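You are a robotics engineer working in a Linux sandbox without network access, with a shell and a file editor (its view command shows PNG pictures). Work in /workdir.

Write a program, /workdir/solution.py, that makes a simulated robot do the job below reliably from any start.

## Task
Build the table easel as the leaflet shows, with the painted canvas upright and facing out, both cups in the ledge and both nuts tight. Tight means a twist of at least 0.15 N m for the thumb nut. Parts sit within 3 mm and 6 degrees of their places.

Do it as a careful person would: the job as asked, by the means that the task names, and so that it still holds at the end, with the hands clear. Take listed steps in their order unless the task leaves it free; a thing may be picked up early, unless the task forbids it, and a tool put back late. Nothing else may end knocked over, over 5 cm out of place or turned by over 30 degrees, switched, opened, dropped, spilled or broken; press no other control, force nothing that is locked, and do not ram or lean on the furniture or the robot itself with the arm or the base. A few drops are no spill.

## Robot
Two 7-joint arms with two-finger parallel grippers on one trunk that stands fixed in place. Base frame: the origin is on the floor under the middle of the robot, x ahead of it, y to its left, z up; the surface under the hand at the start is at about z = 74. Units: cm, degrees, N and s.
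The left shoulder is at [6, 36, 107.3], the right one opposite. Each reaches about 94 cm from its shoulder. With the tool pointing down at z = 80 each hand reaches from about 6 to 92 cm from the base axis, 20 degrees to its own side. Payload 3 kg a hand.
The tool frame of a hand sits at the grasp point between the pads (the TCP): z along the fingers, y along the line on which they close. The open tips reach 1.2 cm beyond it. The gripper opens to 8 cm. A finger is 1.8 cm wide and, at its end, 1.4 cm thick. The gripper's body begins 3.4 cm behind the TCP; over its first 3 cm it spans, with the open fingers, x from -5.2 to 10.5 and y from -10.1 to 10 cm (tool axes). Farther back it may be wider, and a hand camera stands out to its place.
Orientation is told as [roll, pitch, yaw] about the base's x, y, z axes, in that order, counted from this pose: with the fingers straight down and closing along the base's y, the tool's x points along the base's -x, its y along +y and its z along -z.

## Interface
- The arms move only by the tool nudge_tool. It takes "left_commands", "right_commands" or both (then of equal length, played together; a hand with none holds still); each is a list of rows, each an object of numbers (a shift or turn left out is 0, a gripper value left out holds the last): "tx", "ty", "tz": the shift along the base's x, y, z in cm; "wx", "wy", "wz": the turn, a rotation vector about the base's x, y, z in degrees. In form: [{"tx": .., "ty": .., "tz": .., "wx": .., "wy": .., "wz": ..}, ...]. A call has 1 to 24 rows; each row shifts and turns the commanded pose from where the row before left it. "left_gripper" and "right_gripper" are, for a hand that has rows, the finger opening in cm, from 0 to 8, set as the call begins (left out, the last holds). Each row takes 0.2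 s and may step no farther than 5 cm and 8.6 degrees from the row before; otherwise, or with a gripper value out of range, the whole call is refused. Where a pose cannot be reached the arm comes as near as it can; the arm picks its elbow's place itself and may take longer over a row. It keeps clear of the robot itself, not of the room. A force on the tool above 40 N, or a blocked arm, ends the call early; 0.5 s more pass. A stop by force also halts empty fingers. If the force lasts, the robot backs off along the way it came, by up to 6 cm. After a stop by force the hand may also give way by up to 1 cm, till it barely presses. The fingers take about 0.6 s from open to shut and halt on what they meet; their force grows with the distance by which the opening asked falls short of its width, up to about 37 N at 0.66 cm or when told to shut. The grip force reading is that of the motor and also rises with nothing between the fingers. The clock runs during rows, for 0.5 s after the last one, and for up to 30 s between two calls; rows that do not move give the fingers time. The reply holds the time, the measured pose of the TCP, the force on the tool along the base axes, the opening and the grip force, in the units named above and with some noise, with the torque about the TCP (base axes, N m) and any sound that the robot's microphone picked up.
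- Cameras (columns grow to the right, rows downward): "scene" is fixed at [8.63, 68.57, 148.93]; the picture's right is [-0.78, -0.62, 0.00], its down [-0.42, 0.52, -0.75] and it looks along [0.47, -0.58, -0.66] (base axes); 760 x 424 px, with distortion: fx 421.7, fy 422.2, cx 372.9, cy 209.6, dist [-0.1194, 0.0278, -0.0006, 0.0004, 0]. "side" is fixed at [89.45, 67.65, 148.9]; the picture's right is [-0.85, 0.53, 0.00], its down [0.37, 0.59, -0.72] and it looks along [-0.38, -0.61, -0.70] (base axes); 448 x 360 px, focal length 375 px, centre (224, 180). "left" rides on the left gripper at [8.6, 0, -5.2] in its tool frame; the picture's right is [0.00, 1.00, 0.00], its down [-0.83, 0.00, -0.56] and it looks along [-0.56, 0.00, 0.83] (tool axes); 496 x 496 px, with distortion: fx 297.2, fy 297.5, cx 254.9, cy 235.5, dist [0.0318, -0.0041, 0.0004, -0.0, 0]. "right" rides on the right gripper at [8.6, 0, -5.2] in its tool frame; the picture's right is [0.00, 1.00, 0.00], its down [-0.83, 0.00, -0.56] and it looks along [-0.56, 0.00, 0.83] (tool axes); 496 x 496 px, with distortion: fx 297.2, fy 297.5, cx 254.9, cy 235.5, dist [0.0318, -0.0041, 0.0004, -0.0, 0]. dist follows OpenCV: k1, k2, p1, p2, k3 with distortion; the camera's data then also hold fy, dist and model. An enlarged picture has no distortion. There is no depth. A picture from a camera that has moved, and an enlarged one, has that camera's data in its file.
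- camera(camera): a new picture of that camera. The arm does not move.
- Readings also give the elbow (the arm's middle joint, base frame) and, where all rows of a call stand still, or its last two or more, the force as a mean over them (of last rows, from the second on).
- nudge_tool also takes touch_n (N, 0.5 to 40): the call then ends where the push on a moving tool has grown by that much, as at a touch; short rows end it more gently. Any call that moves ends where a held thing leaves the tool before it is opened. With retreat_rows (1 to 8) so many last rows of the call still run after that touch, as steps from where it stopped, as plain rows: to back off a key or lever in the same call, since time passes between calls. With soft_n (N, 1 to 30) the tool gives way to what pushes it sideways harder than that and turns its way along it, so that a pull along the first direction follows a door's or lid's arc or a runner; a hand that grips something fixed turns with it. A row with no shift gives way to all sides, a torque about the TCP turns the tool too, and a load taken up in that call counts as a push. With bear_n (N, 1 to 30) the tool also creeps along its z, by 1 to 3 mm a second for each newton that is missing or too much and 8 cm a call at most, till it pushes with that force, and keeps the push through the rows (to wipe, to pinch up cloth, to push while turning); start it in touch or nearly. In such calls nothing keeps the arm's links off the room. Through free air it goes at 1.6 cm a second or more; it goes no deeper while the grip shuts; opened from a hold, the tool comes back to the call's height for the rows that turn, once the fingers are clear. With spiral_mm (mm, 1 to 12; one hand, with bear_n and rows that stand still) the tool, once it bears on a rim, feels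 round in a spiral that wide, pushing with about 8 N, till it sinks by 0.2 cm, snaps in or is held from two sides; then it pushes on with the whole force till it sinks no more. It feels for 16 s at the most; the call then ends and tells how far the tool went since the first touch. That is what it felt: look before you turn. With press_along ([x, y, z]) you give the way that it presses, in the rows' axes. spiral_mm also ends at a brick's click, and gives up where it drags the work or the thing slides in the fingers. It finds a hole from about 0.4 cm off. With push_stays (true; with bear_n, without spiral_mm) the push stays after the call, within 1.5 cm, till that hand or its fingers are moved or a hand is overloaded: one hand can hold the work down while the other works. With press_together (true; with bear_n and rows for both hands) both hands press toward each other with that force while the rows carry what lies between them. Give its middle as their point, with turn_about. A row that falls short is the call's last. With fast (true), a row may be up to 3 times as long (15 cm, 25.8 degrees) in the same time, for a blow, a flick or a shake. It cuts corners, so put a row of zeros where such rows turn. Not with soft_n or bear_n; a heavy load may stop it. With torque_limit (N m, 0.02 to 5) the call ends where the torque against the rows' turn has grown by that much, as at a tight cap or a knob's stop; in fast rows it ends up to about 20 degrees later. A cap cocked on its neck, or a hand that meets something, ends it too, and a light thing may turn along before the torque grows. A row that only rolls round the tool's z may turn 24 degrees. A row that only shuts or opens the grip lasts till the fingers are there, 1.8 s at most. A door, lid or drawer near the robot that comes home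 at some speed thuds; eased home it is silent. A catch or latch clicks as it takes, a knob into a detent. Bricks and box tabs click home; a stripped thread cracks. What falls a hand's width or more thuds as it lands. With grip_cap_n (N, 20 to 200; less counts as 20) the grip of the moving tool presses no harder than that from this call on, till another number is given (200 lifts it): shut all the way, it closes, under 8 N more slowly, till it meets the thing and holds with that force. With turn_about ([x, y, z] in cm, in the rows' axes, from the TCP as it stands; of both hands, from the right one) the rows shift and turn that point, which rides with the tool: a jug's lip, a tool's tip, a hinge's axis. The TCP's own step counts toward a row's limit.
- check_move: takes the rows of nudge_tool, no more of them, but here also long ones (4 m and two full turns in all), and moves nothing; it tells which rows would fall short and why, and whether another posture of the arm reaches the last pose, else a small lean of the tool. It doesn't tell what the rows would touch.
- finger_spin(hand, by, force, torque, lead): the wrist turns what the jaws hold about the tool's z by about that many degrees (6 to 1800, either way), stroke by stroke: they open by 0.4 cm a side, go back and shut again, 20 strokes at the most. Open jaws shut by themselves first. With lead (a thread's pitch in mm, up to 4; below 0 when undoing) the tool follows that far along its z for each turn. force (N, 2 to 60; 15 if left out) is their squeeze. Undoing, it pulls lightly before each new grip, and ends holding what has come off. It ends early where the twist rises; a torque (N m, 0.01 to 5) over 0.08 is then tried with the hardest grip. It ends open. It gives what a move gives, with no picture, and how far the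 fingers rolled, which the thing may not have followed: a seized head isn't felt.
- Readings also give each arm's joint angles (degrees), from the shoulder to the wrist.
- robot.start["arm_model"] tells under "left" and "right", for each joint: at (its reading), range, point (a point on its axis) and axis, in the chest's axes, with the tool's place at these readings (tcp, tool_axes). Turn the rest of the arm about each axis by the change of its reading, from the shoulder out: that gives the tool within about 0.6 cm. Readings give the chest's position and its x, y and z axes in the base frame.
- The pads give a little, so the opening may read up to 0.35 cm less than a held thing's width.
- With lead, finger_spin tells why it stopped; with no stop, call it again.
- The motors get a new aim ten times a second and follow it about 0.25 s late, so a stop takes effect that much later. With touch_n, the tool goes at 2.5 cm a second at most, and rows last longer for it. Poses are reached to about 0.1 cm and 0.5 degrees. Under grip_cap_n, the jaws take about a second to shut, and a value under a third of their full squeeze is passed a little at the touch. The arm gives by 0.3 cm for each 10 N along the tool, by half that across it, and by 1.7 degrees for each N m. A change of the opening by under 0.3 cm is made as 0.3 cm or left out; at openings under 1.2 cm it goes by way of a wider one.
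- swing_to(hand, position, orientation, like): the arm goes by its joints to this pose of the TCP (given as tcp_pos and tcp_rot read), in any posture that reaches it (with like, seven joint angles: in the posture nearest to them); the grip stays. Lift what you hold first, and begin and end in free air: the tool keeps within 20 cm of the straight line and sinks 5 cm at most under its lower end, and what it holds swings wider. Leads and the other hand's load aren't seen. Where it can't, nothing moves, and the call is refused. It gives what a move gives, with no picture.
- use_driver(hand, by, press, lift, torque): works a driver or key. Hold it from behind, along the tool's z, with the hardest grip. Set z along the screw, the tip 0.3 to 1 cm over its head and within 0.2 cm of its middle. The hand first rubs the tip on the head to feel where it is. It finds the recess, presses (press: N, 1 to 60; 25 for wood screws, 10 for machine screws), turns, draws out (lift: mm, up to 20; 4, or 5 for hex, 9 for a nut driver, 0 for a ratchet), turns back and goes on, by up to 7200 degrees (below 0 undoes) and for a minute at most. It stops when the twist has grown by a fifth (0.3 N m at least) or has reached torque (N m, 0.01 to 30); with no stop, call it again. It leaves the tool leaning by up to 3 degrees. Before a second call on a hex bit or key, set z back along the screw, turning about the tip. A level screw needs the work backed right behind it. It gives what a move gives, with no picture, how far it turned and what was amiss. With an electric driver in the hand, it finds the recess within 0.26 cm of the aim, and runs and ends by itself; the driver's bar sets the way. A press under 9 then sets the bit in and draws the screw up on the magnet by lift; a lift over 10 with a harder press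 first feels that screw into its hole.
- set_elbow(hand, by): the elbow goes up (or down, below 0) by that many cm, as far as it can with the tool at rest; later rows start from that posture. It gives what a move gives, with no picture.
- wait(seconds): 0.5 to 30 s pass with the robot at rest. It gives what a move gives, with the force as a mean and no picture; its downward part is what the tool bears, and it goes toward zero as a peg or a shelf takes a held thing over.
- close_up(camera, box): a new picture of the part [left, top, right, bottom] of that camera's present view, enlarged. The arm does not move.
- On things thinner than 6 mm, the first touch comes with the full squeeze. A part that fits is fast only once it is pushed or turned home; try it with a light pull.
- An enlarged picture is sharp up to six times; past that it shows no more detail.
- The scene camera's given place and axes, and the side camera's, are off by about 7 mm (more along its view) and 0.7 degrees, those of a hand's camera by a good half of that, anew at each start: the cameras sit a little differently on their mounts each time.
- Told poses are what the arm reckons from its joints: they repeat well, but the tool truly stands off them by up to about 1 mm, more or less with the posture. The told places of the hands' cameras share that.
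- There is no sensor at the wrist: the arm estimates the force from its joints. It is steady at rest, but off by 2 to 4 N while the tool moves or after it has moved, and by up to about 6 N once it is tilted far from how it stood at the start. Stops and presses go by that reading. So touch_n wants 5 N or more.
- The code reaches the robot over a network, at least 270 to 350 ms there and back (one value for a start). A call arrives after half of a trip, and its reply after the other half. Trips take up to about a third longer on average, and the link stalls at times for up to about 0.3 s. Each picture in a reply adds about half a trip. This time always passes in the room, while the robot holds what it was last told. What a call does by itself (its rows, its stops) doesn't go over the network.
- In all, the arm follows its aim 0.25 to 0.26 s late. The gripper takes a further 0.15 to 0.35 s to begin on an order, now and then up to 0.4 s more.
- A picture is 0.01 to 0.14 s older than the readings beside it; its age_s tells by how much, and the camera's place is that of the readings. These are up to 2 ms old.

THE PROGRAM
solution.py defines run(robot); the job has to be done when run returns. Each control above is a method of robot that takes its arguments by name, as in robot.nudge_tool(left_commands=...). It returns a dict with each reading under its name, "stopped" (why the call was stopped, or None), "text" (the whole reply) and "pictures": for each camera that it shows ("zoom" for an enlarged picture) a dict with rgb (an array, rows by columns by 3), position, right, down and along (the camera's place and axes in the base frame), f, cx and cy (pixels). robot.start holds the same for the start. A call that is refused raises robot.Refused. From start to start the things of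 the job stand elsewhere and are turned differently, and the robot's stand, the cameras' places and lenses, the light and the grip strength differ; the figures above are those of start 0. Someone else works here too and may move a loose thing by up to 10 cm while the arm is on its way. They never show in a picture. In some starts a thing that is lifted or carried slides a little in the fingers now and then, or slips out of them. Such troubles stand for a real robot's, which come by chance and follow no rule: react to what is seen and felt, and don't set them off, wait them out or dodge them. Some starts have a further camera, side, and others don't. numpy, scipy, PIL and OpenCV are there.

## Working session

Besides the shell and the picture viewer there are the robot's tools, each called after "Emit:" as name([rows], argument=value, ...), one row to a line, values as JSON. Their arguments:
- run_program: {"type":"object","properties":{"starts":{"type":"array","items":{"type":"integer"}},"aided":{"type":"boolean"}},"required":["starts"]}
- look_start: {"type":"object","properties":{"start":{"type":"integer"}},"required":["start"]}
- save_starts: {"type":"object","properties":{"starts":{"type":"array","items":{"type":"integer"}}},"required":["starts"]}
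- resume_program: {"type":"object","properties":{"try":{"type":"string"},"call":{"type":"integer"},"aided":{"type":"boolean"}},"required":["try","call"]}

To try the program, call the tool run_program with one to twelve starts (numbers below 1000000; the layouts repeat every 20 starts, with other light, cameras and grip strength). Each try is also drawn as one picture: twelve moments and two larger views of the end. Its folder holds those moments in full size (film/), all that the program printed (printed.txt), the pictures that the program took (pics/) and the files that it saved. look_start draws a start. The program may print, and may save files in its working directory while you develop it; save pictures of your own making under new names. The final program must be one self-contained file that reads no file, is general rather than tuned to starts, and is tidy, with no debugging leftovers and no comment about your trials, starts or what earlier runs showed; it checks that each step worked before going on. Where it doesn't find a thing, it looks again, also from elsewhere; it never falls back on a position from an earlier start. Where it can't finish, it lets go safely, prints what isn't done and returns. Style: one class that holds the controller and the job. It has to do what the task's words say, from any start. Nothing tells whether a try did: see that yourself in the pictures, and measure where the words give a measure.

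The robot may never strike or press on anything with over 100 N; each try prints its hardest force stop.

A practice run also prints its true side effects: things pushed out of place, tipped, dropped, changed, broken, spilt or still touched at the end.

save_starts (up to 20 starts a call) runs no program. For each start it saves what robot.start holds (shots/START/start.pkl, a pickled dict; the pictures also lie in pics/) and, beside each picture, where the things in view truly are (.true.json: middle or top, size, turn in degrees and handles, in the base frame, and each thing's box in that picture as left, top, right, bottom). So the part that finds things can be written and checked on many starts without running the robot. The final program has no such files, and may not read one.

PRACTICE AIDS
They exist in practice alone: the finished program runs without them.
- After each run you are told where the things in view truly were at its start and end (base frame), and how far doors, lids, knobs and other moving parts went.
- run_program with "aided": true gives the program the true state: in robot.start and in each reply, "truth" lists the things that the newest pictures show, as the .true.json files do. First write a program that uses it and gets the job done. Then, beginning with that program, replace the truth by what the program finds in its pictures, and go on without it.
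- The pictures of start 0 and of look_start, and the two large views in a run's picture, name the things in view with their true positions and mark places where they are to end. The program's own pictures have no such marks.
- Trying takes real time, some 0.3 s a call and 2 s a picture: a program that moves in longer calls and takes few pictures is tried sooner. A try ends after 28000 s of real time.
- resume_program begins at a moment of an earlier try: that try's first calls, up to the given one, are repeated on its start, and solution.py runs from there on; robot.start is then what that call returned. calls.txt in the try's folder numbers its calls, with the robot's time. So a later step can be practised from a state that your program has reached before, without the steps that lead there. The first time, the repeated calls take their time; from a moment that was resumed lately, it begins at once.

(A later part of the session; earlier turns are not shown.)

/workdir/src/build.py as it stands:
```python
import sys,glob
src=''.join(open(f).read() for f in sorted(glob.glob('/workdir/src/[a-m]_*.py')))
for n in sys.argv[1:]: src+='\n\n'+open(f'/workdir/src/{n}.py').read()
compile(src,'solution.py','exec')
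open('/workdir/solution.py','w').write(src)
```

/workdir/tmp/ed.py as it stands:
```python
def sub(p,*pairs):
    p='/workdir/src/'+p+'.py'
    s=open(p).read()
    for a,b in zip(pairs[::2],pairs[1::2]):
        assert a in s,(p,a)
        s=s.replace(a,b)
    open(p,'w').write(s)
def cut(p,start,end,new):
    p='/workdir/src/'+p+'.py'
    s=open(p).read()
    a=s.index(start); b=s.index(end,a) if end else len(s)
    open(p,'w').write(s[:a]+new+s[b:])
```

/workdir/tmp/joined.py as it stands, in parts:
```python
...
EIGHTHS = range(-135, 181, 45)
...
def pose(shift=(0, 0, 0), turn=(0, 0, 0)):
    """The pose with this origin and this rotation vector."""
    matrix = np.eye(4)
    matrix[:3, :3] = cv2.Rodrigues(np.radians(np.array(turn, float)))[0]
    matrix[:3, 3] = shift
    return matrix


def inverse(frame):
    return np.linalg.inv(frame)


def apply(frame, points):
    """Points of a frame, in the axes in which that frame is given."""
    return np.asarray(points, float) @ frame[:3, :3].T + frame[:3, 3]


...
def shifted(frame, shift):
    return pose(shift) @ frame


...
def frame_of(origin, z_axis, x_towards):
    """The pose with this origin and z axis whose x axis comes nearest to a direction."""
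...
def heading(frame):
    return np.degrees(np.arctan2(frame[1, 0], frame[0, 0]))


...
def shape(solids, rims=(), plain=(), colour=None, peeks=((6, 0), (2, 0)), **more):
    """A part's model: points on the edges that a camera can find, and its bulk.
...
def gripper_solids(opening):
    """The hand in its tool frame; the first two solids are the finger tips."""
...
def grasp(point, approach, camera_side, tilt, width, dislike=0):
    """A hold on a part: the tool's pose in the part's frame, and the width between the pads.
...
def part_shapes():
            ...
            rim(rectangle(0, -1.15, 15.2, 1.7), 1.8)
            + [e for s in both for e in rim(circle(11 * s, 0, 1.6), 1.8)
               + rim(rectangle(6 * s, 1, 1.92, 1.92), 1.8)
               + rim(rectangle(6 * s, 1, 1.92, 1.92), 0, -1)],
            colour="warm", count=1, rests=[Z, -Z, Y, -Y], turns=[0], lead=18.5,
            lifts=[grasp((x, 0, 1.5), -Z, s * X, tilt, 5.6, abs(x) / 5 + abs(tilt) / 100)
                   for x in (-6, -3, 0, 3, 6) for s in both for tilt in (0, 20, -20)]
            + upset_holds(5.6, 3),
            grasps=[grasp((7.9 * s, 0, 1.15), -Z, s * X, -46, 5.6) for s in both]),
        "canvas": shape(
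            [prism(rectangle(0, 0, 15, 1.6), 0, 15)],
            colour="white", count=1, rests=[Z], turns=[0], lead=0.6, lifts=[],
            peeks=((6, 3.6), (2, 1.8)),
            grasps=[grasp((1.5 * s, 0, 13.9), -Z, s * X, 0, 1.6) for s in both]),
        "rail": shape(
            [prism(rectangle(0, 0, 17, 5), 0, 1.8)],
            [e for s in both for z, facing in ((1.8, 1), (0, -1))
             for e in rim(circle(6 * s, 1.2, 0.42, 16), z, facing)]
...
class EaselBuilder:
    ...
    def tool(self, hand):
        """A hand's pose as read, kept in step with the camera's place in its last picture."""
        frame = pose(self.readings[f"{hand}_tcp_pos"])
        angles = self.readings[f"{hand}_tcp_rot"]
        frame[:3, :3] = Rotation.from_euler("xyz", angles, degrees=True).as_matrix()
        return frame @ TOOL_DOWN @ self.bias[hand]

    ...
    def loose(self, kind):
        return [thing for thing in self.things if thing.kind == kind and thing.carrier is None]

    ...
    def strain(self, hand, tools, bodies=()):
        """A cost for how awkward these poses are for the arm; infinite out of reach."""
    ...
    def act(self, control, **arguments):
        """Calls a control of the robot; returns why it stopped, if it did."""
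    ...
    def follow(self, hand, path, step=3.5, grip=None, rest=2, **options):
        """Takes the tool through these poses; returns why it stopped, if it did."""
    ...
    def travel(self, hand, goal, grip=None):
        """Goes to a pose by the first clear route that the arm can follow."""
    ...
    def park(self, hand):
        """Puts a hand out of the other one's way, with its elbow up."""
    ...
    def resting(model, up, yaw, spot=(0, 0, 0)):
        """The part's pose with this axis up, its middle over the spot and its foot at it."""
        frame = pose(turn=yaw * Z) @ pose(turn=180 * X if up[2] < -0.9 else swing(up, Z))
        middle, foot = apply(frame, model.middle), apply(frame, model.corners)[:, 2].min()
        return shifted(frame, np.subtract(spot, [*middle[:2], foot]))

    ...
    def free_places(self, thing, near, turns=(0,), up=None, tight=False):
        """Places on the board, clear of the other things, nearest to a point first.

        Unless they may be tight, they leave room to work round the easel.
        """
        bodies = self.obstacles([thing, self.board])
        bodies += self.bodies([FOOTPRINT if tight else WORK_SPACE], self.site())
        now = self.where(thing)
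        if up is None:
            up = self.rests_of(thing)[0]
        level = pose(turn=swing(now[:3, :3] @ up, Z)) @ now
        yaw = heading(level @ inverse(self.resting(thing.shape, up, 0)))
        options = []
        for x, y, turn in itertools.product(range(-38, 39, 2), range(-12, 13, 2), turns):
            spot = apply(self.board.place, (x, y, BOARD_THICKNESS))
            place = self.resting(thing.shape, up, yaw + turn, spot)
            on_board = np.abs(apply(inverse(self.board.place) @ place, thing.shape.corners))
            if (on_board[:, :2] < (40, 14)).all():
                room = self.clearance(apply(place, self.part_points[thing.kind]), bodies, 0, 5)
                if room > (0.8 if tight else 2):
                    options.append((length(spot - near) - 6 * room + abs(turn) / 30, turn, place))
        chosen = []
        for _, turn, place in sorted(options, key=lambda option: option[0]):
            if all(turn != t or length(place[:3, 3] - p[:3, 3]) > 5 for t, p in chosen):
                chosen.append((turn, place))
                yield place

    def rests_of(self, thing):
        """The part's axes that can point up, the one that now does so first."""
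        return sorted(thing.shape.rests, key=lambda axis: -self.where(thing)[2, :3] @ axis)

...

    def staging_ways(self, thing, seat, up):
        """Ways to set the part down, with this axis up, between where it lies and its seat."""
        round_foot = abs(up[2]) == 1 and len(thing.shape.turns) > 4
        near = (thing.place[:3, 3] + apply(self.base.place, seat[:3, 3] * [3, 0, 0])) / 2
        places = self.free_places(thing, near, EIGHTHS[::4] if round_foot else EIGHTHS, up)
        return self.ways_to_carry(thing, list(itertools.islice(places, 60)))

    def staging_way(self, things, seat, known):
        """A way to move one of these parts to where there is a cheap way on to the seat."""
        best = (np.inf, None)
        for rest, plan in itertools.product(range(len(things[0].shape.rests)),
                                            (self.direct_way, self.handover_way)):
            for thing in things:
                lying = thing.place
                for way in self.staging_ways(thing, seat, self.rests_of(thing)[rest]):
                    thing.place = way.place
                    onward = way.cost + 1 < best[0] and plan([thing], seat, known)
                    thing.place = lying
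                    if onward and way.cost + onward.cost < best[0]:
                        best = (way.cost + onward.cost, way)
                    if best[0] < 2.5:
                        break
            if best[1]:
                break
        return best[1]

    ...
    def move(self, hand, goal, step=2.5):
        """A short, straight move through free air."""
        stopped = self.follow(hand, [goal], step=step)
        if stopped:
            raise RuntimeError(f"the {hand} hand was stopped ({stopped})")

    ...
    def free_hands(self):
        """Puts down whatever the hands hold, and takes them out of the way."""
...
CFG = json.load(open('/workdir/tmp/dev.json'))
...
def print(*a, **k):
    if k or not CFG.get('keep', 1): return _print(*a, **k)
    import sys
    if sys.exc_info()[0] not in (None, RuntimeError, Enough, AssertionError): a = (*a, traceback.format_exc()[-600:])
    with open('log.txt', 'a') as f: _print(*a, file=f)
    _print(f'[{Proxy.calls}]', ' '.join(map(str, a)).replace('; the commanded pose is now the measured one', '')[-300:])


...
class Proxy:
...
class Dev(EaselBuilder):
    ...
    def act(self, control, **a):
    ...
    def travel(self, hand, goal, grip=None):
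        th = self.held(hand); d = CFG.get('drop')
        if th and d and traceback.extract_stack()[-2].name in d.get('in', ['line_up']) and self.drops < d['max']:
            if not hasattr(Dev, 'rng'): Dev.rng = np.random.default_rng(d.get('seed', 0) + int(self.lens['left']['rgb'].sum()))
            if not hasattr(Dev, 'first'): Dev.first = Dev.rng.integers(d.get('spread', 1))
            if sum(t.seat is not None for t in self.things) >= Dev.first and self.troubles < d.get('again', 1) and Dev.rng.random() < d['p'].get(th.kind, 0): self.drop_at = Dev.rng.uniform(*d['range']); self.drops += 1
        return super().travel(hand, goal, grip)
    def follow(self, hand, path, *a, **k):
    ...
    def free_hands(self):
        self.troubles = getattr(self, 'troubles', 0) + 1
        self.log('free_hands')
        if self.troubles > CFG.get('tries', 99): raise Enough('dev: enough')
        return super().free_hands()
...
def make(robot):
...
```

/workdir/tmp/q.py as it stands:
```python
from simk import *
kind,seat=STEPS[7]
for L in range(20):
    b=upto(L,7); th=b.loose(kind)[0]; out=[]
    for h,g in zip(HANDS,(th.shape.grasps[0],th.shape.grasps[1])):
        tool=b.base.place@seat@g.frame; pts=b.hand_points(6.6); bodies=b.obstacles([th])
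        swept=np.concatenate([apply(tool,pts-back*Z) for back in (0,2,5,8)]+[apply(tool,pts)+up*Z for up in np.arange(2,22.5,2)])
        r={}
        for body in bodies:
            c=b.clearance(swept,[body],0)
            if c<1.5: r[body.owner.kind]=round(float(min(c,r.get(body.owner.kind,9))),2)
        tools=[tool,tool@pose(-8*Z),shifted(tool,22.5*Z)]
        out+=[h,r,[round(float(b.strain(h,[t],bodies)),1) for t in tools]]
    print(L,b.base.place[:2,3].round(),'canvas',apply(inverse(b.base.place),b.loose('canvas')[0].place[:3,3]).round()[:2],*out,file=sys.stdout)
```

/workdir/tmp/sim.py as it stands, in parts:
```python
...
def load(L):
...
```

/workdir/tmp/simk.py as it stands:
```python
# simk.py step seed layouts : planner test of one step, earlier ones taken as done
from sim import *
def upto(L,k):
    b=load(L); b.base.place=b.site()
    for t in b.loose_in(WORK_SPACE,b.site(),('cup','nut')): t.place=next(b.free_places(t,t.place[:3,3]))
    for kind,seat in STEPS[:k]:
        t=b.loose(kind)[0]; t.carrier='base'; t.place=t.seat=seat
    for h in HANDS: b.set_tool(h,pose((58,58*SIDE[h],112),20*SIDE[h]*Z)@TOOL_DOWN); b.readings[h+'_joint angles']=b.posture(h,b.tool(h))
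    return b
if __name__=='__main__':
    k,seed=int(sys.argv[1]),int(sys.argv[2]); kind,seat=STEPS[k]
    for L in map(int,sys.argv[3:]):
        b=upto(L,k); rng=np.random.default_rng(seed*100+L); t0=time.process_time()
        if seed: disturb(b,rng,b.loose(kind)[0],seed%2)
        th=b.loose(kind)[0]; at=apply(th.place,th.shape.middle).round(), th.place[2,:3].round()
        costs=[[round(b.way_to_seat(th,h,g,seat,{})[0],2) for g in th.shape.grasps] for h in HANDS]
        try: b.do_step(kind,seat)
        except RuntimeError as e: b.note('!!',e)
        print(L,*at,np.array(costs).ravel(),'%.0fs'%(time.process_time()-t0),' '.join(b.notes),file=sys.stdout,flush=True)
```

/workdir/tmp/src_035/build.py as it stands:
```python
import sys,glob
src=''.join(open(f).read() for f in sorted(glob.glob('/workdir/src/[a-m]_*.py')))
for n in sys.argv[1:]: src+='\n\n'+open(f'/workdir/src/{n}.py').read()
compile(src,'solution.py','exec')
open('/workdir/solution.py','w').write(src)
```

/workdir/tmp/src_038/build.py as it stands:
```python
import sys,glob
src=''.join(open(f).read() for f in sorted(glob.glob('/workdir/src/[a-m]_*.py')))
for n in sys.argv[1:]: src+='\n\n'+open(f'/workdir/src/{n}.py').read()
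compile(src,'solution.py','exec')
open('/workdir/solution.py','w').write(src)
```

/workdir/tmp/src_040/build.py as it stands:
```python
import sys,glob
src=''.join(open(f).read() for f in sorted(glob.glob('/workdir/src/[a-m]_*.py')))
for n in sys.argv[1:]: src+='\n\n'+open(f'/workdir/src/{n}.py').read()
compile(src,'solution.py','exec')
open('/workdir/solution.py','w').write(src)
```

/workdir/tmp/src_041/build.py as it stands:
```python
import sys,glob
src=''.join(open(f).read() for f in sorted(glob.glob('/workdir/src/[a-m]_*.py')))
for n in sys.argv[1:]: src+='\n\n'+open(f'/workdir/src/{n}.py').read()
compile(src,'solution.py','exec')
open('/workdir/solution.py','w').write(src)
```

```bash
cd /workdir; cat src/x_run1.py; cat > src/x_t.py <<'E'
def run(robot):
    b = Dev(Proxy(robot)); CFG['keep'] = 0
    h = 'left'; b.park('right')
    spot = np.array([50., 52., 0])
    for tilt in (0, -25, -33, -40, -48, 40, 52, 60):
        g = frame_of((50, 56, 92), -Z, X) @ pose(turn=(0, tilt, 0))
        g = pose((44 if tilt <= 0 else 56, 57, 90)) @ pose(turn=180 * Z * (tilt > 0)) @ frame_of((0, 0, 0), -Z, X * (1 if tilt > 0 else -1) * (-1 if tilt > 0 else 1)) @ pose(turn=(0, tilt, 0))
        try: b.travel(h, g, grip=7.2)
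        except RuntimeError as e: print(tilt, e); continue
        low = apply(g, np.concatenate([s.corners for s in gripper_solids(7.2)]))[:, 2].min()
        b.move(h, shifted(g, (75.6 - low) * Z))
        s = b.follow(h, [shifted(g, (73.3 - low) * Z)], step=0.1, touch_n=5)
        b.act('wait', seconds=0.6)
        t = b.tool(h)
        print(tilt, 'tcp', t[:3, 3], 'model low %.2f' % apply(t, np.concatenate([s.corners for s in gripper_solids(7.2)]))[:, 2].min(), b.readings[h + '_wrist_force'], b.readings[h + '_moment'], bool(s))
        b.move(h, shifted(t, 8 * Z))
E
python3 - <<'E'
import json
for i in range(20):
    t=json.load(open(f'/workdir/shots/{i}/pics/000_scene.true.json')) 
    t=t if isinstance(t,list) else t.get('things',t)
    print(i,[(x['name'][:10],x.get('centre') or x.get('middle')) for x in t if 'board' in x['name'] or 'ledge' in x['name']])
E
```

```text
def run(robot):
    b = make(robot)
    first = CFG.get('first', -2)
    if first <= -2: pickle.dump(robot.start, open('start.pkl', 'wb'))
    try:
        if CFG.get('survey'): b.look_round((0, 0, 0)); b.show()
        if first <= -2:
            assert b.persist(b.find_parts)
            if b.verbose: b.show()
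            b.checkpoint('-1')
        if first <= -1 < CFG.get('last', 99):
            assert b.persist(b.position_base); b.checkpoint('0')
        for i, (kind, seat) in enumerate(STEPS):
            if first <= i < CFG.get('last', 99):
                assert b.persist(b.do_step, kind, seat); b.checkpoint(str(i + 1))
        b.troubles = 0; b.free_hands(); print('FINISHED')
    except (RuntimeError, Enough, AssertionError):
        print(traceback.format_exc()[-200:])
0 [('canvas led', [58.9, 37.8, 75.8])]
1 [('canvas led', [67.9, 34.5, 75.8]), ('long grey ', [59.2, 7.0, 75.0])]
2 [('canvas led', [71.3, 44.6, 75.8])]
3 [('canvas led', [53.9, 33.0, 75.8]), ('long grey ', [46.8, 7.7, 75.0])]
4 [('canvas led', [71.0, 42.7, 75.8]), ('long grey ', [56.2, 14.6, 75.0])]
5 [('canvas led', [57.0, 51.0, 75.8]), ('long grey ', [42.7, 21.6, 75.0])]
6 [('canvas led', [61.2, 34.3, 75.8])]
7 [('canvas led', [70.3, 45.7, 75.8]), ('long grey ', [58.2, 16.7, 75.0])]
8 [('canvas led', [65.6, 37.6, 75.8]), ('long grey ', [58.0, 12.4, 75.0])]
9 [('canvas led', [64.8, 52.1, 75.8]), ('long grey ', [50.2, 21.7, 75.0])]
10 [('canvas led', [73.7, 39.2, 75.7]), ('long grey ', [58.1, 12.1, 75.0])]
11 [('canvas led', [55.2, 47.3, 75.8]), ('long grey ', [47.2, 22.1, 75.0])]
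12 [('canvas led', [64.9, 34.2, 75.6])]
13 [('canvas led', [65.1, 49.1, 75.8]), ('long grey ', [59.2, 22.0, 75.0])]
14 [('canvas led', [59.7, 41.2, 75.8])]
15 [('canvas led', [65.6, 32.7, 75.8])]
16 [('canvas led', [66.7, 46.3, 75.7]), ('long grey ', [51.4, 19.3, 75.0])]
17 [('canvas led', [64.2, 38.2, 75.7]), ('long grey ', [47.2, 12.5, 75.0])]
18 [('canvas led', [55.1, 48.6, 75.8]), ('long grey ', [47.6, 23.4, 75.0])]
19 [('canvas led', [60.4, 44.9, 75.7]), ('long grey ', [44.2, 22.0, 75.0])]
```

```bash
cd /workdir; cat > src/x_t.py <<'E'
def run(robot):
    b = make(robot); CFG['keep'] = 0
    h = 'left'; b.free_hands()
    C = np.concatenate([s.corners for s in gripper_solids(7.2)])
    print('board', b.board.place[:3, 3])
    for tilt in (0, -25, -33, -40, -48, 40, 52, 60):
        g = frame_of((45, 48, 88), -Z, Y if tilt <= 0 else -Y) @ pose(turn=(0, tilt, 0))
        try: b.travel(h, g, grip=7.2)
        except RuntimeError as e: print(tilt, e); continue
        low = apply(g, C)[:, 2].min()
        b.move(h, shifted(g, (75.6 - low) * Z))
        s = b.follow(h, [shifted(g, (73.3 - low) * Z)], step=0.1, touch_n=6)
        b.act('wait', seconds=0.6)
        t = b.tool(h)
        print(tilt, 'tcp', t[:3, 3], 'model low %.2f' % apply(t, C)[:, 2].min(), b.readings[h + '_wrist_force'], b.readings[h + '_moment'], bool(s))
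        b.move(h, shifted(t, 8 * Z))
E
grep "== 8" runs/040_start205/log.txt; echo '{"verbose":1,"tries":6,"state":"/workdir/runs/040_start205/state_8.pkl","first":8}' > tmp/dev.json; python3 src/build.py x_dev x_t
```

```text
[564] == 8 cpu 155
```

Emit:
resume_program(try="040_start205", call=564)

```text
start 205: the program ran to its end; ended at 1243 s after 52 calls; force stops 0; side effects: none; picture: runs/042_start205/film.png
truly, at the start (base frame, cm): easel base middle [44.7, 21.7, 76.2], turned -88.0 degrees; front stretcher middle [39.7, 43.5, 75.8], turned -88.0 degrees; upright middle [29.9, 46.8, 75.8], turned -165.0 degrees; corner brace middle [32.3, 7.3, 75.6], turned -110.0 degrees; corner brace middle [32.6, -0.4, 75.6], turned -110.0 degrees; upright middle [34.9, 46.9, 75.8], turned -165.0 degrees; corner brace middle [32.8, -8.1, 75.6], turned -110.0 degrees; corner brace middle [33.1, -15.8, 75.6], turned -110.0 degrees; canvas ledge middle [57.0, 51.0, 75.8], turned 56.0 degrees; painted canvas middle [54.8, 0.0, 82.4], turned -88.0 degrees; clamp rail middle [46.6, 0.2, 75.8], turned -88.0 degrees; dipper cup middle [53.3, -10.9, 76.6], turned -77.0 degrees; dipper cup middle [41.3, -14.9, 76.6], turned 35.0 degrees; thumb nut middle [39.3, 8.0, 75.5], turned 92.0 degrees; thumb nut middle [40.4, -1.0, 75.5], turned -112.0 degrees; long grey parts board middle [42.7, 21.6, 75.0], turned -88.0 degrees
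truly, at the end (base frame, cm): easel base middle [47.1, 24.7, 76.2], turned -89.0 degrees; front stretcher middle [39.4, 24.6, 77.8], turned -89.0 degrees; upright middle [46.9, 30.8, 88.0], turned 1.0 degrees; corner brace middle [50.4, 18.8, 79.0], turned -88.0 degrees; corner brace middle [43.8, 30.7, 79.0], turned 91.0 degrees; upright middle [47.2, 18.8, 88.0], turned -179.0 degrees; corner brace middle [44.1, 18.7, 79.0], turned 91.0 degrees; corner brace middle [50.1, 30.8, 79.0], turned -88.0 degrees; canvas ledge middle [46.0, 24.8, 82.4], turned -89.0 degrees; painted canvas middle [54.9, 0.0, 82.4], turned -88.0 degrees; clamp rail middle [46.6, 0.2, 75.8], turned -88.0 degrees; dipper cup middle [53.3, -10.9, 76.6], turned -77.0 degrees; dipper cup middle [41.3, -14.9, 76.6], turned 35.0 degrees; thumb nut middle [39.0, 5.4, 75.5], turned 95.0 degrees; thumb nut middle [40.4, -1.0, 75.5], turned -112.0 degrees; long grey parts board middle [42.7, 21.6, 75.0], turned -88.0 degrees
board [42.64 21.58 73.95]
0 tcp [45.01 48.05 76.09] model low 74.87 [0.1, -0.2, 2.6] [-0.02, -0.03, 0.2] True
-25 tcp [45.   48.04 76.35] model low 74.88 [-1.4, -1.5, 1.9] [0.14, -0.15, 0.29] True
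-33 tcp [45.01 47.99 76.37] model low 74.87 [-1.1, -0.9, 1.6] [0.08, 0.02, 0.35] True
-40 tcp [45.   47.98 77.21] model low 74.93 [-0.5, -1.0, 0.4] [-0.05, -0.04, 0.29] True
-48 tcp [45.03 47.96 78.66] model low 74.95 [-1.2, -0.1, 1.4] [0.03, -0.03, 0.34] True
40 tcp [44.98 47.98 76.36] model low 74.86 [0.4, -1.7, 2.3] [0.08, 0.02, 0.21] True
52 tcp [44.99 47.97 76.31] model low 74.86 [-2.0, 0.4, 1.5] [-0.12, -0.16, 0.4] True
60 tcp [44.96 48.09 77.09] model low 74.75 [0.4, -3.8, 0.9] [0.0, -0.01, 0.1] True
 as far along as the tool got F [-1.2, -0.9, 2.3] at [45.01 47.99 76.37] op 7.19
[589]   nudge_tool left {'touch_n': 6} -> stopped in row 9 (left hand): the force on the tool changed by as much as was asked; the commanded pose now lies on the row's line, as far along as the tool got F [-0.4, -1.0, 0.3] at [45.   47.98 77.21] op 7.19
[595]   nudge_tool left {'touch_n': 6} -> stopped in row 8 (left hand): the force on the tool changed by as much as was asked; the commanded pose now lies on the row's line, as far along as the tool got F [-1.1, -0.3, 1.4] at [45.03 47.96 78.66] op 7.19
[602]   nudge_tool left {'touch_n': 6} -> stopped in row 10 (left hand): the force on the tool changed by as much as was asked; the commanded pose now lies on the row's line, as far along as the tool got F [0.5, -1.6, 2.3] at [44.99 47.99 76.36] op 7.19
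[608]   nudge_tool left {'touch_n': 6} -> stopped in row 10 (left hand): the force on the tool changed by as much as was asked; the commanded pose now lies on the row's line, as far along as the tool got F [-2.0, 0.4, 1.6] at [44.99 47.97 76.31] op 7.19
[614]   nudge_tool left {'touch_n': 6} -> stopped in row 11 (left hand): the force on the tool changed by as much as was asked; the commanded pose now lies on the row's line, as far along as the tool got F [0.5, -3.9, 0.9] at [44.96 48.08 77.09] op 7.19
```

```bash
cd /workdir/tmp; export OMP_NUM_THREADS=1; cat > e.py <<'E'
from ed import *
sub('a_model','''            grasps=[grasp((7.9 * s, 0, 1.15), -Z, s * X, -46, 5.6) for s in both]),
''','''            peeks=((2.5, 7), (0.5, 4.5)),
            grasps=[grasp((9.2 * s, 0, 1.6), -Z, -s * X, 52, 5.6) for s in both]),
''')
E
python3 e.py; timeout 250 python3 q.py; timeout 300 python3 simk.py 7 0 $(seq 0 19)
```

```text
0 [52. 10.] canvas [25. 12.] left {'upright': 0.38, 'brace': 1.28} [1.0, 0.9, 0.9] right {'upright': 0.38, 'brace': 1.28} [0.8, 0.7, 0.3]
1 [55. 10.] canvas [25. 16.] left {'upright': 0.38, 'brace': 1.28} [0.8, 0.7, 0.6] right {'upright': 0.38, 'brace': 1.28} [0.7, 0.6, 0.3]
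2 [58. 20.] canvas [25. 16.] left {'upright': 0.38, 'brace': 1.28} [0.5, 0.4, 0.2] right {'upright': 0.38, 'brace': 1.28} [0.4, 0.4, 0.1]
3 [51. 10.] canvas [25.  7.] left {'upright': 0.38, 'brace': 1.28} [1.0, 0.9, 0.9] right {'canvas': -0.65, 'upright': 0.38, 'brace': 1.28} [1.2, 0.8, 0.4]
4 [52. 18.] canvas [25. 16.] left {'upright': 0.38, 'brace': 1.28} [0.9, 0.7, 0.8] right {'upright': 0.38, 'brace': 1.28} [0.6, 0.6, 0.2]
5 [47. 25.] canvas [25.  7.] left {'upright': 0.38, 'brace': 1.28} [1.1, 1.0, 1.1] right {'canvas': -0.66, 'upright': 0.38, 'brace': 1.28} [inf, 0.6, inf]
6 [52.  9.] canvas [25. 10.] left {'upright': 0.38, 'brace': 1.28} [0.8, 0.7, 0.6] right {'canvas': -0.63, 'upright': 0.38, 'brace': 1.28} [0.9, 0.9, 0.5]
7 [53. 20.] canvas [25. 16.] left {'upright': 0.38, 'brace': 1.28} [0.8, 0.7, 0.7] right {'upright': 0.38, 'brace': 1.28} [0.5, 0.5, 0.1]
8 [53. 16.] canvas [25. 16.] left {'upright': 0.38, 'brace': 1.28} [0.8, 0.6, 0.6] right {'upright': 0.38, 'brace': 1.28} [0.6, 0.6, 0.2]
9 [52. 25.] canvas [25. 10.] left {'upright': 0.38, 'brace': 1.28} [0.7, 0.5, 0.6] right {'canvas': -0.72, 'upright': 0.38, 'brace': 1.28} [inf, 0.4, inf]
10 [53. 15.] canvas [25. 16.] left {'upright': 0.38, 'brace': 1.28} [0.9, 0.7, 0.7] right {'upright': 0.38, 'brace': 1.28} [0.6, 0.6, 0.2]
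11 [52. 25.] canvas [25.  7.] left {'brace': 1.28, 'upright': 0.38} [0.8, 0.6, 0.6] right {'canvas': -0.59, 'upright': 0.38, 'brace': 1.28} [inf, 0.5, inf]
12 [52. 21.] canvas [25.  8.] left {'upright': 0.38, 'brace': 1.28} [0.8, 0.7, 0.7] right {'canvas': -0.78, 'upright': 0.38, 'brace': 1.28} [inf, 0.5, inf]
13 [55. 25.] canvas [25. 16.] left {'upright': 0.38, 'brace': 1.28} [0.6, 0.4, 0.4] right {'upright': 0.38, 'brace': 1.28} [inf, 0.4, inf]
14 [48. 15.] canvas [25.  7.] left {'upright': 0.38, 'brace': 1.28} [1.1, 1.0, 1.1] right {'canvas': -0.62, 'upright': 0.38, 'brace': 1.28} [1.2, 0.8, 0.4]
15 [53.  9.] canvas [25. 16.] left {'upright': 0.38, 'brace': 1.28} [1.0, 0.9, 0.8] right {'upright': 0.38, 'brace': 1.28} [0.7, 0.7, 0.3]
16 [52. 22.] canvas [24. 11.] left {'upright': 0.38, 'brace': 1.28} [0.9, 0.7, 0.8] right {'canvas': 0.5, 'upright': 0.38, 'brace': 1.28} [0.5, 0.5, 0.1]
17 [52. 15.] canvas [25.  7.] left {'upright': 0.38, 'brace': 1.28} [0.9, 0.7, 0.8] right {'canvas': -0.66, 'upright': 0.38, 'brace': 1.28} [1.1, 0.7, 0.3]
18 [52. 26.] canvas [25.  7.] left {'upright': 0.38, 'brace': 1.28} [0.7, 0.4, 0.5] right {'canvas': -0.64, 'upright': 0.38, 'brace': 1.28} [inf, inf, inf]
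19 [49. 25.] canvas [25.  7.] left {'upright': 0.38, 'brace': 1.28} [1.0, 0.8, 0.9] right {'canvas': -0.64, 'upright': 0.38, 'brace': 1.28} [inf, inf, inf]
0 [59. 38. 76.] [ 0. -0.  1.] [2.09 1.2   inf 1.84] 1s L:led
1 [68. 34. 76.] [0. 0. 1.] [1.9  1.23  inf 1.76] 1s L:led
2 [71. 44. 76.] [-0. -0.  1.] [1.6  1.23  inf 1.51] 1s L:led
3 [54. 33. 76.] [-0. -0.  1.] [2.04  inf  inf  inf] 0s L:led
4 [71. 43. 76.] [ 0. -0.  1.] [1.96 1.21  inf 1.68] 2s L:led Rh:led
5 [57. 51. 76.] [-0.  0.  1.] [2.19  inf  inf  inf] 8s L:led down L:led
6 [61. 34. 76.] [-0. -0.  1.] [1.87  inf  inf  inf] 0s L:led
7 [70. 46. 76.] [-0.  0.  1.] [1.89 1.21  inf 1.59] 0s L:led
8 [65. 38. 76.] [-0. -0.  1.] [1.83 1.22  inf 1.71] 0s L:led
9 [65. 52. 76.] [-0. -0.  1.] [1.81  inf  inf  inf] 83s R:nut down L:led down L:led
10 [74. 39. 76.] [-0.  0.  1.] [1.94 1.21  inf 1.68] 3s L:led Rh:led
11 [55. 47. 76.] [-0. -0.  1.] [1.83  inf  inf  inf] 0s L:led
12 [65. 34. 76.] [-0. -0.  1.] [1.91  inf  inf  inf] 0s L:led
13 [65. 49. 76.] [-0.  0.  1.] [1.68 1.23  inf  inf] 159s R:nut down L:cup down R:nut down L:led down !! there is no way to take the ledge
14 [59. 41. 76.] [ 0. -0.  1.] [2.18  inf  inf  inf] 5s L:led down L:led
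15 [66. 33. 76.] [-0. -0.  1.] [2.02 1.23  inf 1.81] 0s L:led
16 [67. 46. 76.] [0. 0. 1.] [1.98 1.21  inf 1.58] 0s L:led
17 [64. 38. 75.] [ 0. -0.  1.] [1.95  inf  inf  inf] 4s L:led down L:led
18 [55. 49. 76.] [-0. -0.  1.] [1.72  inf  inf  inf] 0s L:led
19 [60. 45. 76.] [ 0. -0.  1.] [2.04  inf  inf  inf] 6s L:led down L:led
```

```bash
cd /workdir/tmp; export OMP_NUM_THREADS=1; cat > q2.py <<'E'
from simk import *
b=upto(13,7); th=b.loose('ledge')[0]
print(b.arms['left']['range'],file=sys.stdout)
for name,g in (('K2',th.shape.grasps[0]),('K1',grasp((-9.1,0,1.55),-Z,-X,-34,5.6))):
  print(name,'lean toward:',*['%4d'%a for a in range(-180,180,20)],file=sys.stdout)
  for x,y in ((42,52),(48,52),(54,52),(59,52),(65,50),(70,45),(59,-5)):
    row=[]
    for a in range(-180,180,20):
        tool=pose((x,y,74.9),(a+180)*Z)@g.frame
        row.append(b.strain('left',[tool,tool@pose(-8*Z)]))
    print((x,y),'      ',*['%4.1f'%r for r in row],file=sys.stdout)
print(th.place, b.board.place[:3,3],file=sys.stdout)
for p in itertools.islice(b.free_places(th,th.place[:3,3],EIGHTHS),12): print(p[:3,3],round(heading(p)),file=sys.stdout)
E
python3 q2.py
```

```text
[[-164.0, 164.0], [-99.0, 99.0], [-164.0, 164.0], [6.0, 174.0], [-164.0, 164.0], [-33.0, 179.0], [-209.0, 119.0]]
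K2 lean toward: -180 -160 -140 -120 -100  -80  -60  -40  -20    0   20   40   60   80  100  120  140  160
(42, 52)         inf  inf  inf  inf  1.3  1.2  0.6  0.2  0.1  0.1  0.0  0.1  0.1  0.2  0.4  0.9  1.3  1.2
(48, 52)         inf  inf  inf  1.5  1.5  0.8  0.3  0.2  0.1  0.3  inf  0.4  0.1  0.2  0.3  0.8  1.5  1.5
(54, 52)         inf  inf  inf  1.9  1.2  0.5  0.2  0.2  inf  inf  inf  inf  inf  0.2  0.3  0.6  1.4  2.1
(59, 52)         inf  inf  inf  1.7  0.9  0.4  0.2  0.8  inf  inf  inf  inf  inf  0.2  0.3  0.5  1.1  2.1
(65, 50)         inf  inf  inf  1.2  0.5  0.3  0.3  inf  inf  inf  inf  inf  inf  inf  0.3  0.4  0.9  inf
(70, 45)         inf  inf  2.0  0.8  0.4  0.3  inf  inf  inf  inf  inf  inf  inf  inf  0.3  0.4  0.9  inf
(59, -5)         1.4  0.5  0.3  0.7  inf  inf  inf  inf  inf  inf  inf  inf  0.3  0.5  1.0  inf  inf  inf
K1 lean toward: -180 -160 -140 -120 -100  -80  -60  -40  -20    0   20   40   60   80  100  120  140  160
(42, 52)         inf  inf  inf  inf  inf  inf  inf  inf  0.5  0.2  0.1  0.0  0.1  0.3  0.7  1.3  1.4  1.5
(48, 52)         inf  inf  inf  inf  inf  2.2  inf  inf  0.5  0.2  0.0  0.0  0.1  0.2  0.5  1.0  1.5  1.9
(54, 52)         inf  inf  inf  inf  2.3  1.6  inf  inf  0.5  0.2  0.1  0.0  0.1  0.1  0.3  0.7  1.5  1.8
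(59, 52)         inf  inf  inf  2.3  1.8  1.3  1.2  inf  0.8  inf  inf  inf  0.1  0.1  0.2  0.5  1.1  1.7
(65, 50)         inf  inf  1.9  1.8  1.3  1.1  inf  inf  inf  inf  inf  inf  inf  0.1  0.2  0.3  0.8  1.7
(70, 45)         inf  inf  1.5  1.2  1.0  1.1  inf  inf  inf  inf  inf  inf  inf  0.2  0.2  0.3  0.8  1.7
(59, -5)         1.1  0.9  1.0  1.1  inf  inf  inf  inf  inf  inf  inf  0.2  0.2  0.3  0.8  1.6  inf  1.8
[[-0.18  0.98 -0.   65.24]
 [-0.98 -0.18 -0.   49.09]
 [-0.    0.    1.   74.87]
 [ 0.    0.    0.    1.  ]] [59.19 22.01 73.97]
[59.2  52.01 74.87] 170
[59.2  52.01 74.87] -10
```

```bash
cd /workdir/tmp; export OMP_NUM_THREADS=1; cat > e.py <<'E'
from ed import *
sub('e_plan','''        yaw = heading(level @ inverse(self.resting(thing.shape, up, 0)))
        options = []
''','''        yaw = heading(level @ inverse(self.resting(thing.shape, up, 0)))
        yaw -= (yaw - heading(self.board.place) + 22.5) % 45 - 22.5
        options = []
''',
'''        """Places on the board, clear of the other things, nearest to a point first.

        Unless they may be tight, they leave room to work round the easel.
''','''        """Places on the board, clear of the other things, nearest to a point first.

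        They are square to the board or at 45 degrees to it. Unless they may be tight, they leave
        room to work round the easel.
''',
'''    def staging_ways(self, thing, seat, up):''','''    def staging_ways(self, thing, seat, up, tight):''',
'''EIGHTHS[::4] if round_foot else EIGHTHS, up)''','''EIGHTHS[::4] if round_foot else EIGHTHS, up, tight)''',
'''        for rest, plan in itertools.product(range(len(things[0].shape.rests)),
                                            (self.direct_way, self.handover_way)):
''','''        for rest, tight, plan in itertools.product(range(len(things[0].shape.rests)), (False, True),
                                                   (self.direct_way, self.handover_way)):
''',
'self.rests_of(thing)[rest]):','self.rests_of(thing)[rest], tight):')
E
python3 e.py; timeout 500 python3 simk.py 7 0 5 9 13 14 17 19;  timeout 400 python3 simk.py 7 2 $(seq 0 19)
```

```text
5 [57. 51. 76.] [-0.  0.  1.] [2.19  inf  inf  inf] 6s L:led down L:led
9 [65. 52. 76.] [-0. -0.  1.] [1.81  inf  inf  inf] 26s L:led down L:led
13 [65. 49. 76.] [-0.  0.  1.] [1.68 1.23  inf  inf] 5s L:led down L:led
14 [59. 41. 76.] [ 0. -0.  1.] [2.18  inf  inf  inf] 7s L:led down L:led
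17 [64. 38. 75.] [ 0. -0.  1.] [1.95  inf  inf  inf] 5s L:led down L:led
19 [60. 45. 76.] [ 0. -0.  1.] [2.04  inf  inf  inf] 5s L:led down L:led
0 [54. 32. 76.] [0. 0. 1.] [2.09 1.2   inf 1.84] 1s L:led
1 [75. 34. 76.] [0. 0. 1.] [1.9  1.23  inf 1.76] 0s L:led
2 [68. 49. 76.] [0. 0. 1.] [1.6  1.23  inf 1.51] 0s L:led
3 [55. 38. 76.] [0. 0. 1.] [2.04  inf  inf  inf] 1s L:led
4 [63. 41. 76.] [0. 0. 1.] [1.96 1.21  inf 1.68] 4s L:led Rh:led
5 [59. 57. 76.] [0. 0. 1.] [2.19  inf  inf  inf] 5s L:led down L:led
6 [65. 30. 76.] [0. 0. 1.] [1.87  inf  inf  inf] 0s L:led
7 [69. 52. 75.] [0. 0. 1.] [1.89 1.21  inf 1.59] 46s L:led down L:led
8 [73. 35. 76.] [0. 0. 1.] [1.83 1.22  inf 1.71] 2s L:led Rh:led
9 [63. 59. 76.] [0. 0. 1.] [1.81  inf  inf  inf] 20s L:led down L:led
10 [71. 37. 76.] [0. 0. 1.] [1.94 1.21  inf 1.68] 2s L:led Rh:led
11 [50. 49. 76.] [0. 0. 1.] [1.83  inf  inf  inf] 1s L:led
12 [67. 38. 76.] [0. 0. 1.] [1.91  inf  inf  inf] 1s L:led
13 [61. 53. 76.] [0. 0. 1.] [1.68 1.23  inf  inf] 0s L:led
14 [63. 41. 76.] [0. 0. 1.] [2.18  inf  inf  inf] 5s L:led down L:led
15 [69. 31. 76.] [0. 0. 1.] [2.02 1.23  inf 1.81] 0s L:led
16 [63. 45. 76.] [0. 0. 1.] [1.98 1.21  inf 1.58] 0s L:led
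17 [63. 42. 76.] [0. 0. 1.] [1.95  inf  inf  inf] 0s L:led
18 [62. 48. 76.] [0. 0. 1.] [1.72  inf  inf  inf] 0s L:led
19 [60. 51. 76.] [0. 0. 1.] [2.04  inf  inf  inf] 4s L:led down L:led
```

```bash
cd /workdir && ls && wc -l src/*.py && cat tmp/dev.json && diff -r tmp/src_041 src | head -200
```

```text
log.txt
pics
runs
shots
solution.py
src
start0
tmp
   381 src/a_model.py
   304 src/b_motion.py
     5 src/build.py
   229 src/c_vision.py
   274 src/d_find.py
    87 src/d_search.py
    21 src/devtools.py
   233 src/e_plan.py
   426 src/f_handle.py
   123 src/g_job.py
    14 src/h_build.py
    18 src/x_cups.py
   188 src/x_dev.py
    18 src/x_run1.py
    14 src/x_survey.py
    16 src/x_t.py
  2351 total
{"verbose":1,"tries":6,"state":"/workdir/runs/040_start205/state_8.pkl","first":8}
diff -r tmp/src_041/a_model.py src/a_model.py
317,319c317,321
<             lifts=[grasp((x, 0, 1.6), -Z, s * X, 0, 5.6, abs(x) / 10)
<                    for x in (-8, -4, 0, 4, 8) for s in both] + upset_holds(5.6, 3),
<             grasps=[grasp((10.6 * s, 0, 1.7), -Z, s * X, -25, 5.6) for s in both]),
---
>             lifts=[grasp((x, 0, 1.5), -Z, s * X, tilt, 5.6, abs(x) / 5 + abs(tilt) / 100)
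>                    for x in (-6, -3, 0, 3, 6) for s in both for tilt in (0, 20, -20)]
>             + upset_holds(5.6, 3),
>             peeks=((2.5, 7), (0.5, 4.5)),
>             grasps=[grasp((9.2 * s, 0, 1.6), -Z, -s * X, 52, 5.6) for s in both]),
diff -r tmp/src_041/e_plan.py src/e_plan.py
122c122,123
<         Unless they may be tight, they leave room to work round the easel.
---
>         They are square to the board or at 45 degrees to it. Unless they may be tight, they leave
>         room to work round the easel.
130a132
>         yaw -= (yaw - heading(self.board.place) + 22.5) % 45 - 22.5
173c175
<     def staging_ways(self, thing, seat, up):
---
>     def staging_ways(self, thing, seat, up, tight):
177c179
<         places = self.free_places(thing, near, EIGHTHS[::4] if round_foot else EIGHTHS, up)
---
>         places = self.free_places(thing, near, EIGHTHS[::4] if round_foot else EIGHTHS, up, tight)
183,184c185,186
<         for rest, plan in itertools.product(range(len(things[0].shape.rests)),
<                                             (self.direct_way, self.handover_way)):
---
>         for rest, tight, plan in itertools.product(range(len(things[0].shape.rests)), (False, True),
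>                                                    (self.direct_way, self.handover_way)):
187c189
<                 for way in self.staging_ways(thing, seat, self.rests_of(thing)[rest]):
---
>                 for way in self.staging_ways(thing, seat, self.rests_of(thing)[rest], tight):
diff -r tmp/src_041/x_t.py src/x_t.py
2,18c2,16
<     b=make(robot)
<     th=b.held('right')
<     goal=b.hover(th,STEPS[4][1],0.6)@pose(-6*Z)
<     print(goal, b.readings['right_joint angles'])
<     orig=b.follow
<     def follow(hand,path,**k):
<         print([p[:3,3].round().tolist() for p in path[::3]])
<         rows,last=[],b.tool(hand)
<         for g in path[1::2]+[path[-1]]:
<             s,t=difference(last,g); last=g
<             rows.append(dict(zip(("tx", "ty", "tz", "wx", "wy", "wz"),np.r_[s,t].tolist())))
<         r=robot.check_move(right_commands=rows); print({k:v for k,v in r.items()})
<         s=orig(hand,path,**k); print(b.readings['text'])
<         return s
<     b.follow=follow
<     try: b.travel('right',goal)
<     except RuntimeError as e: print(e)
---
>     b = make(robot); CFG['keep'] = 0
>     h = 'left'; b.free_hands()
>     C = np.concatenate([s.corners for s in gripper_solids(7.2)])
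>     print('board', b.board.place[:3, 3])
>     for tilt in (0, -25, -33, -40, -48, 40, 52, 60):
>         g = frame_of((45, 48, 88), -Z, Y if tilt <= 0 else -Y) @ pose(turn=(0, tilt, 0))
>         try: b.travel(h, g, grip=7.2)
>         except RuntimeError as e: print(tilt, e); continue
>         low = apply(g, C)[:, 2].min()
>         b.move(h, shifted(g, (75.6 - low) * Z))
>         s = b.follow(h, [shifted(g, (73.3 - low) * Z)], step=0.1, touch_n=6)
>         b.act('wait', seconds=0.6)
>         t = b.tool(h)
>         print(tilt, 'tcp', t[:3, 3], 'model low %.2f' % apply(t, C)[:, 2].min(), b.readings[h + '_wrist_force'], b.readings[h + '_moment'], bool(s))
>         b.move(h, shifted(t, 8 * Z))
```

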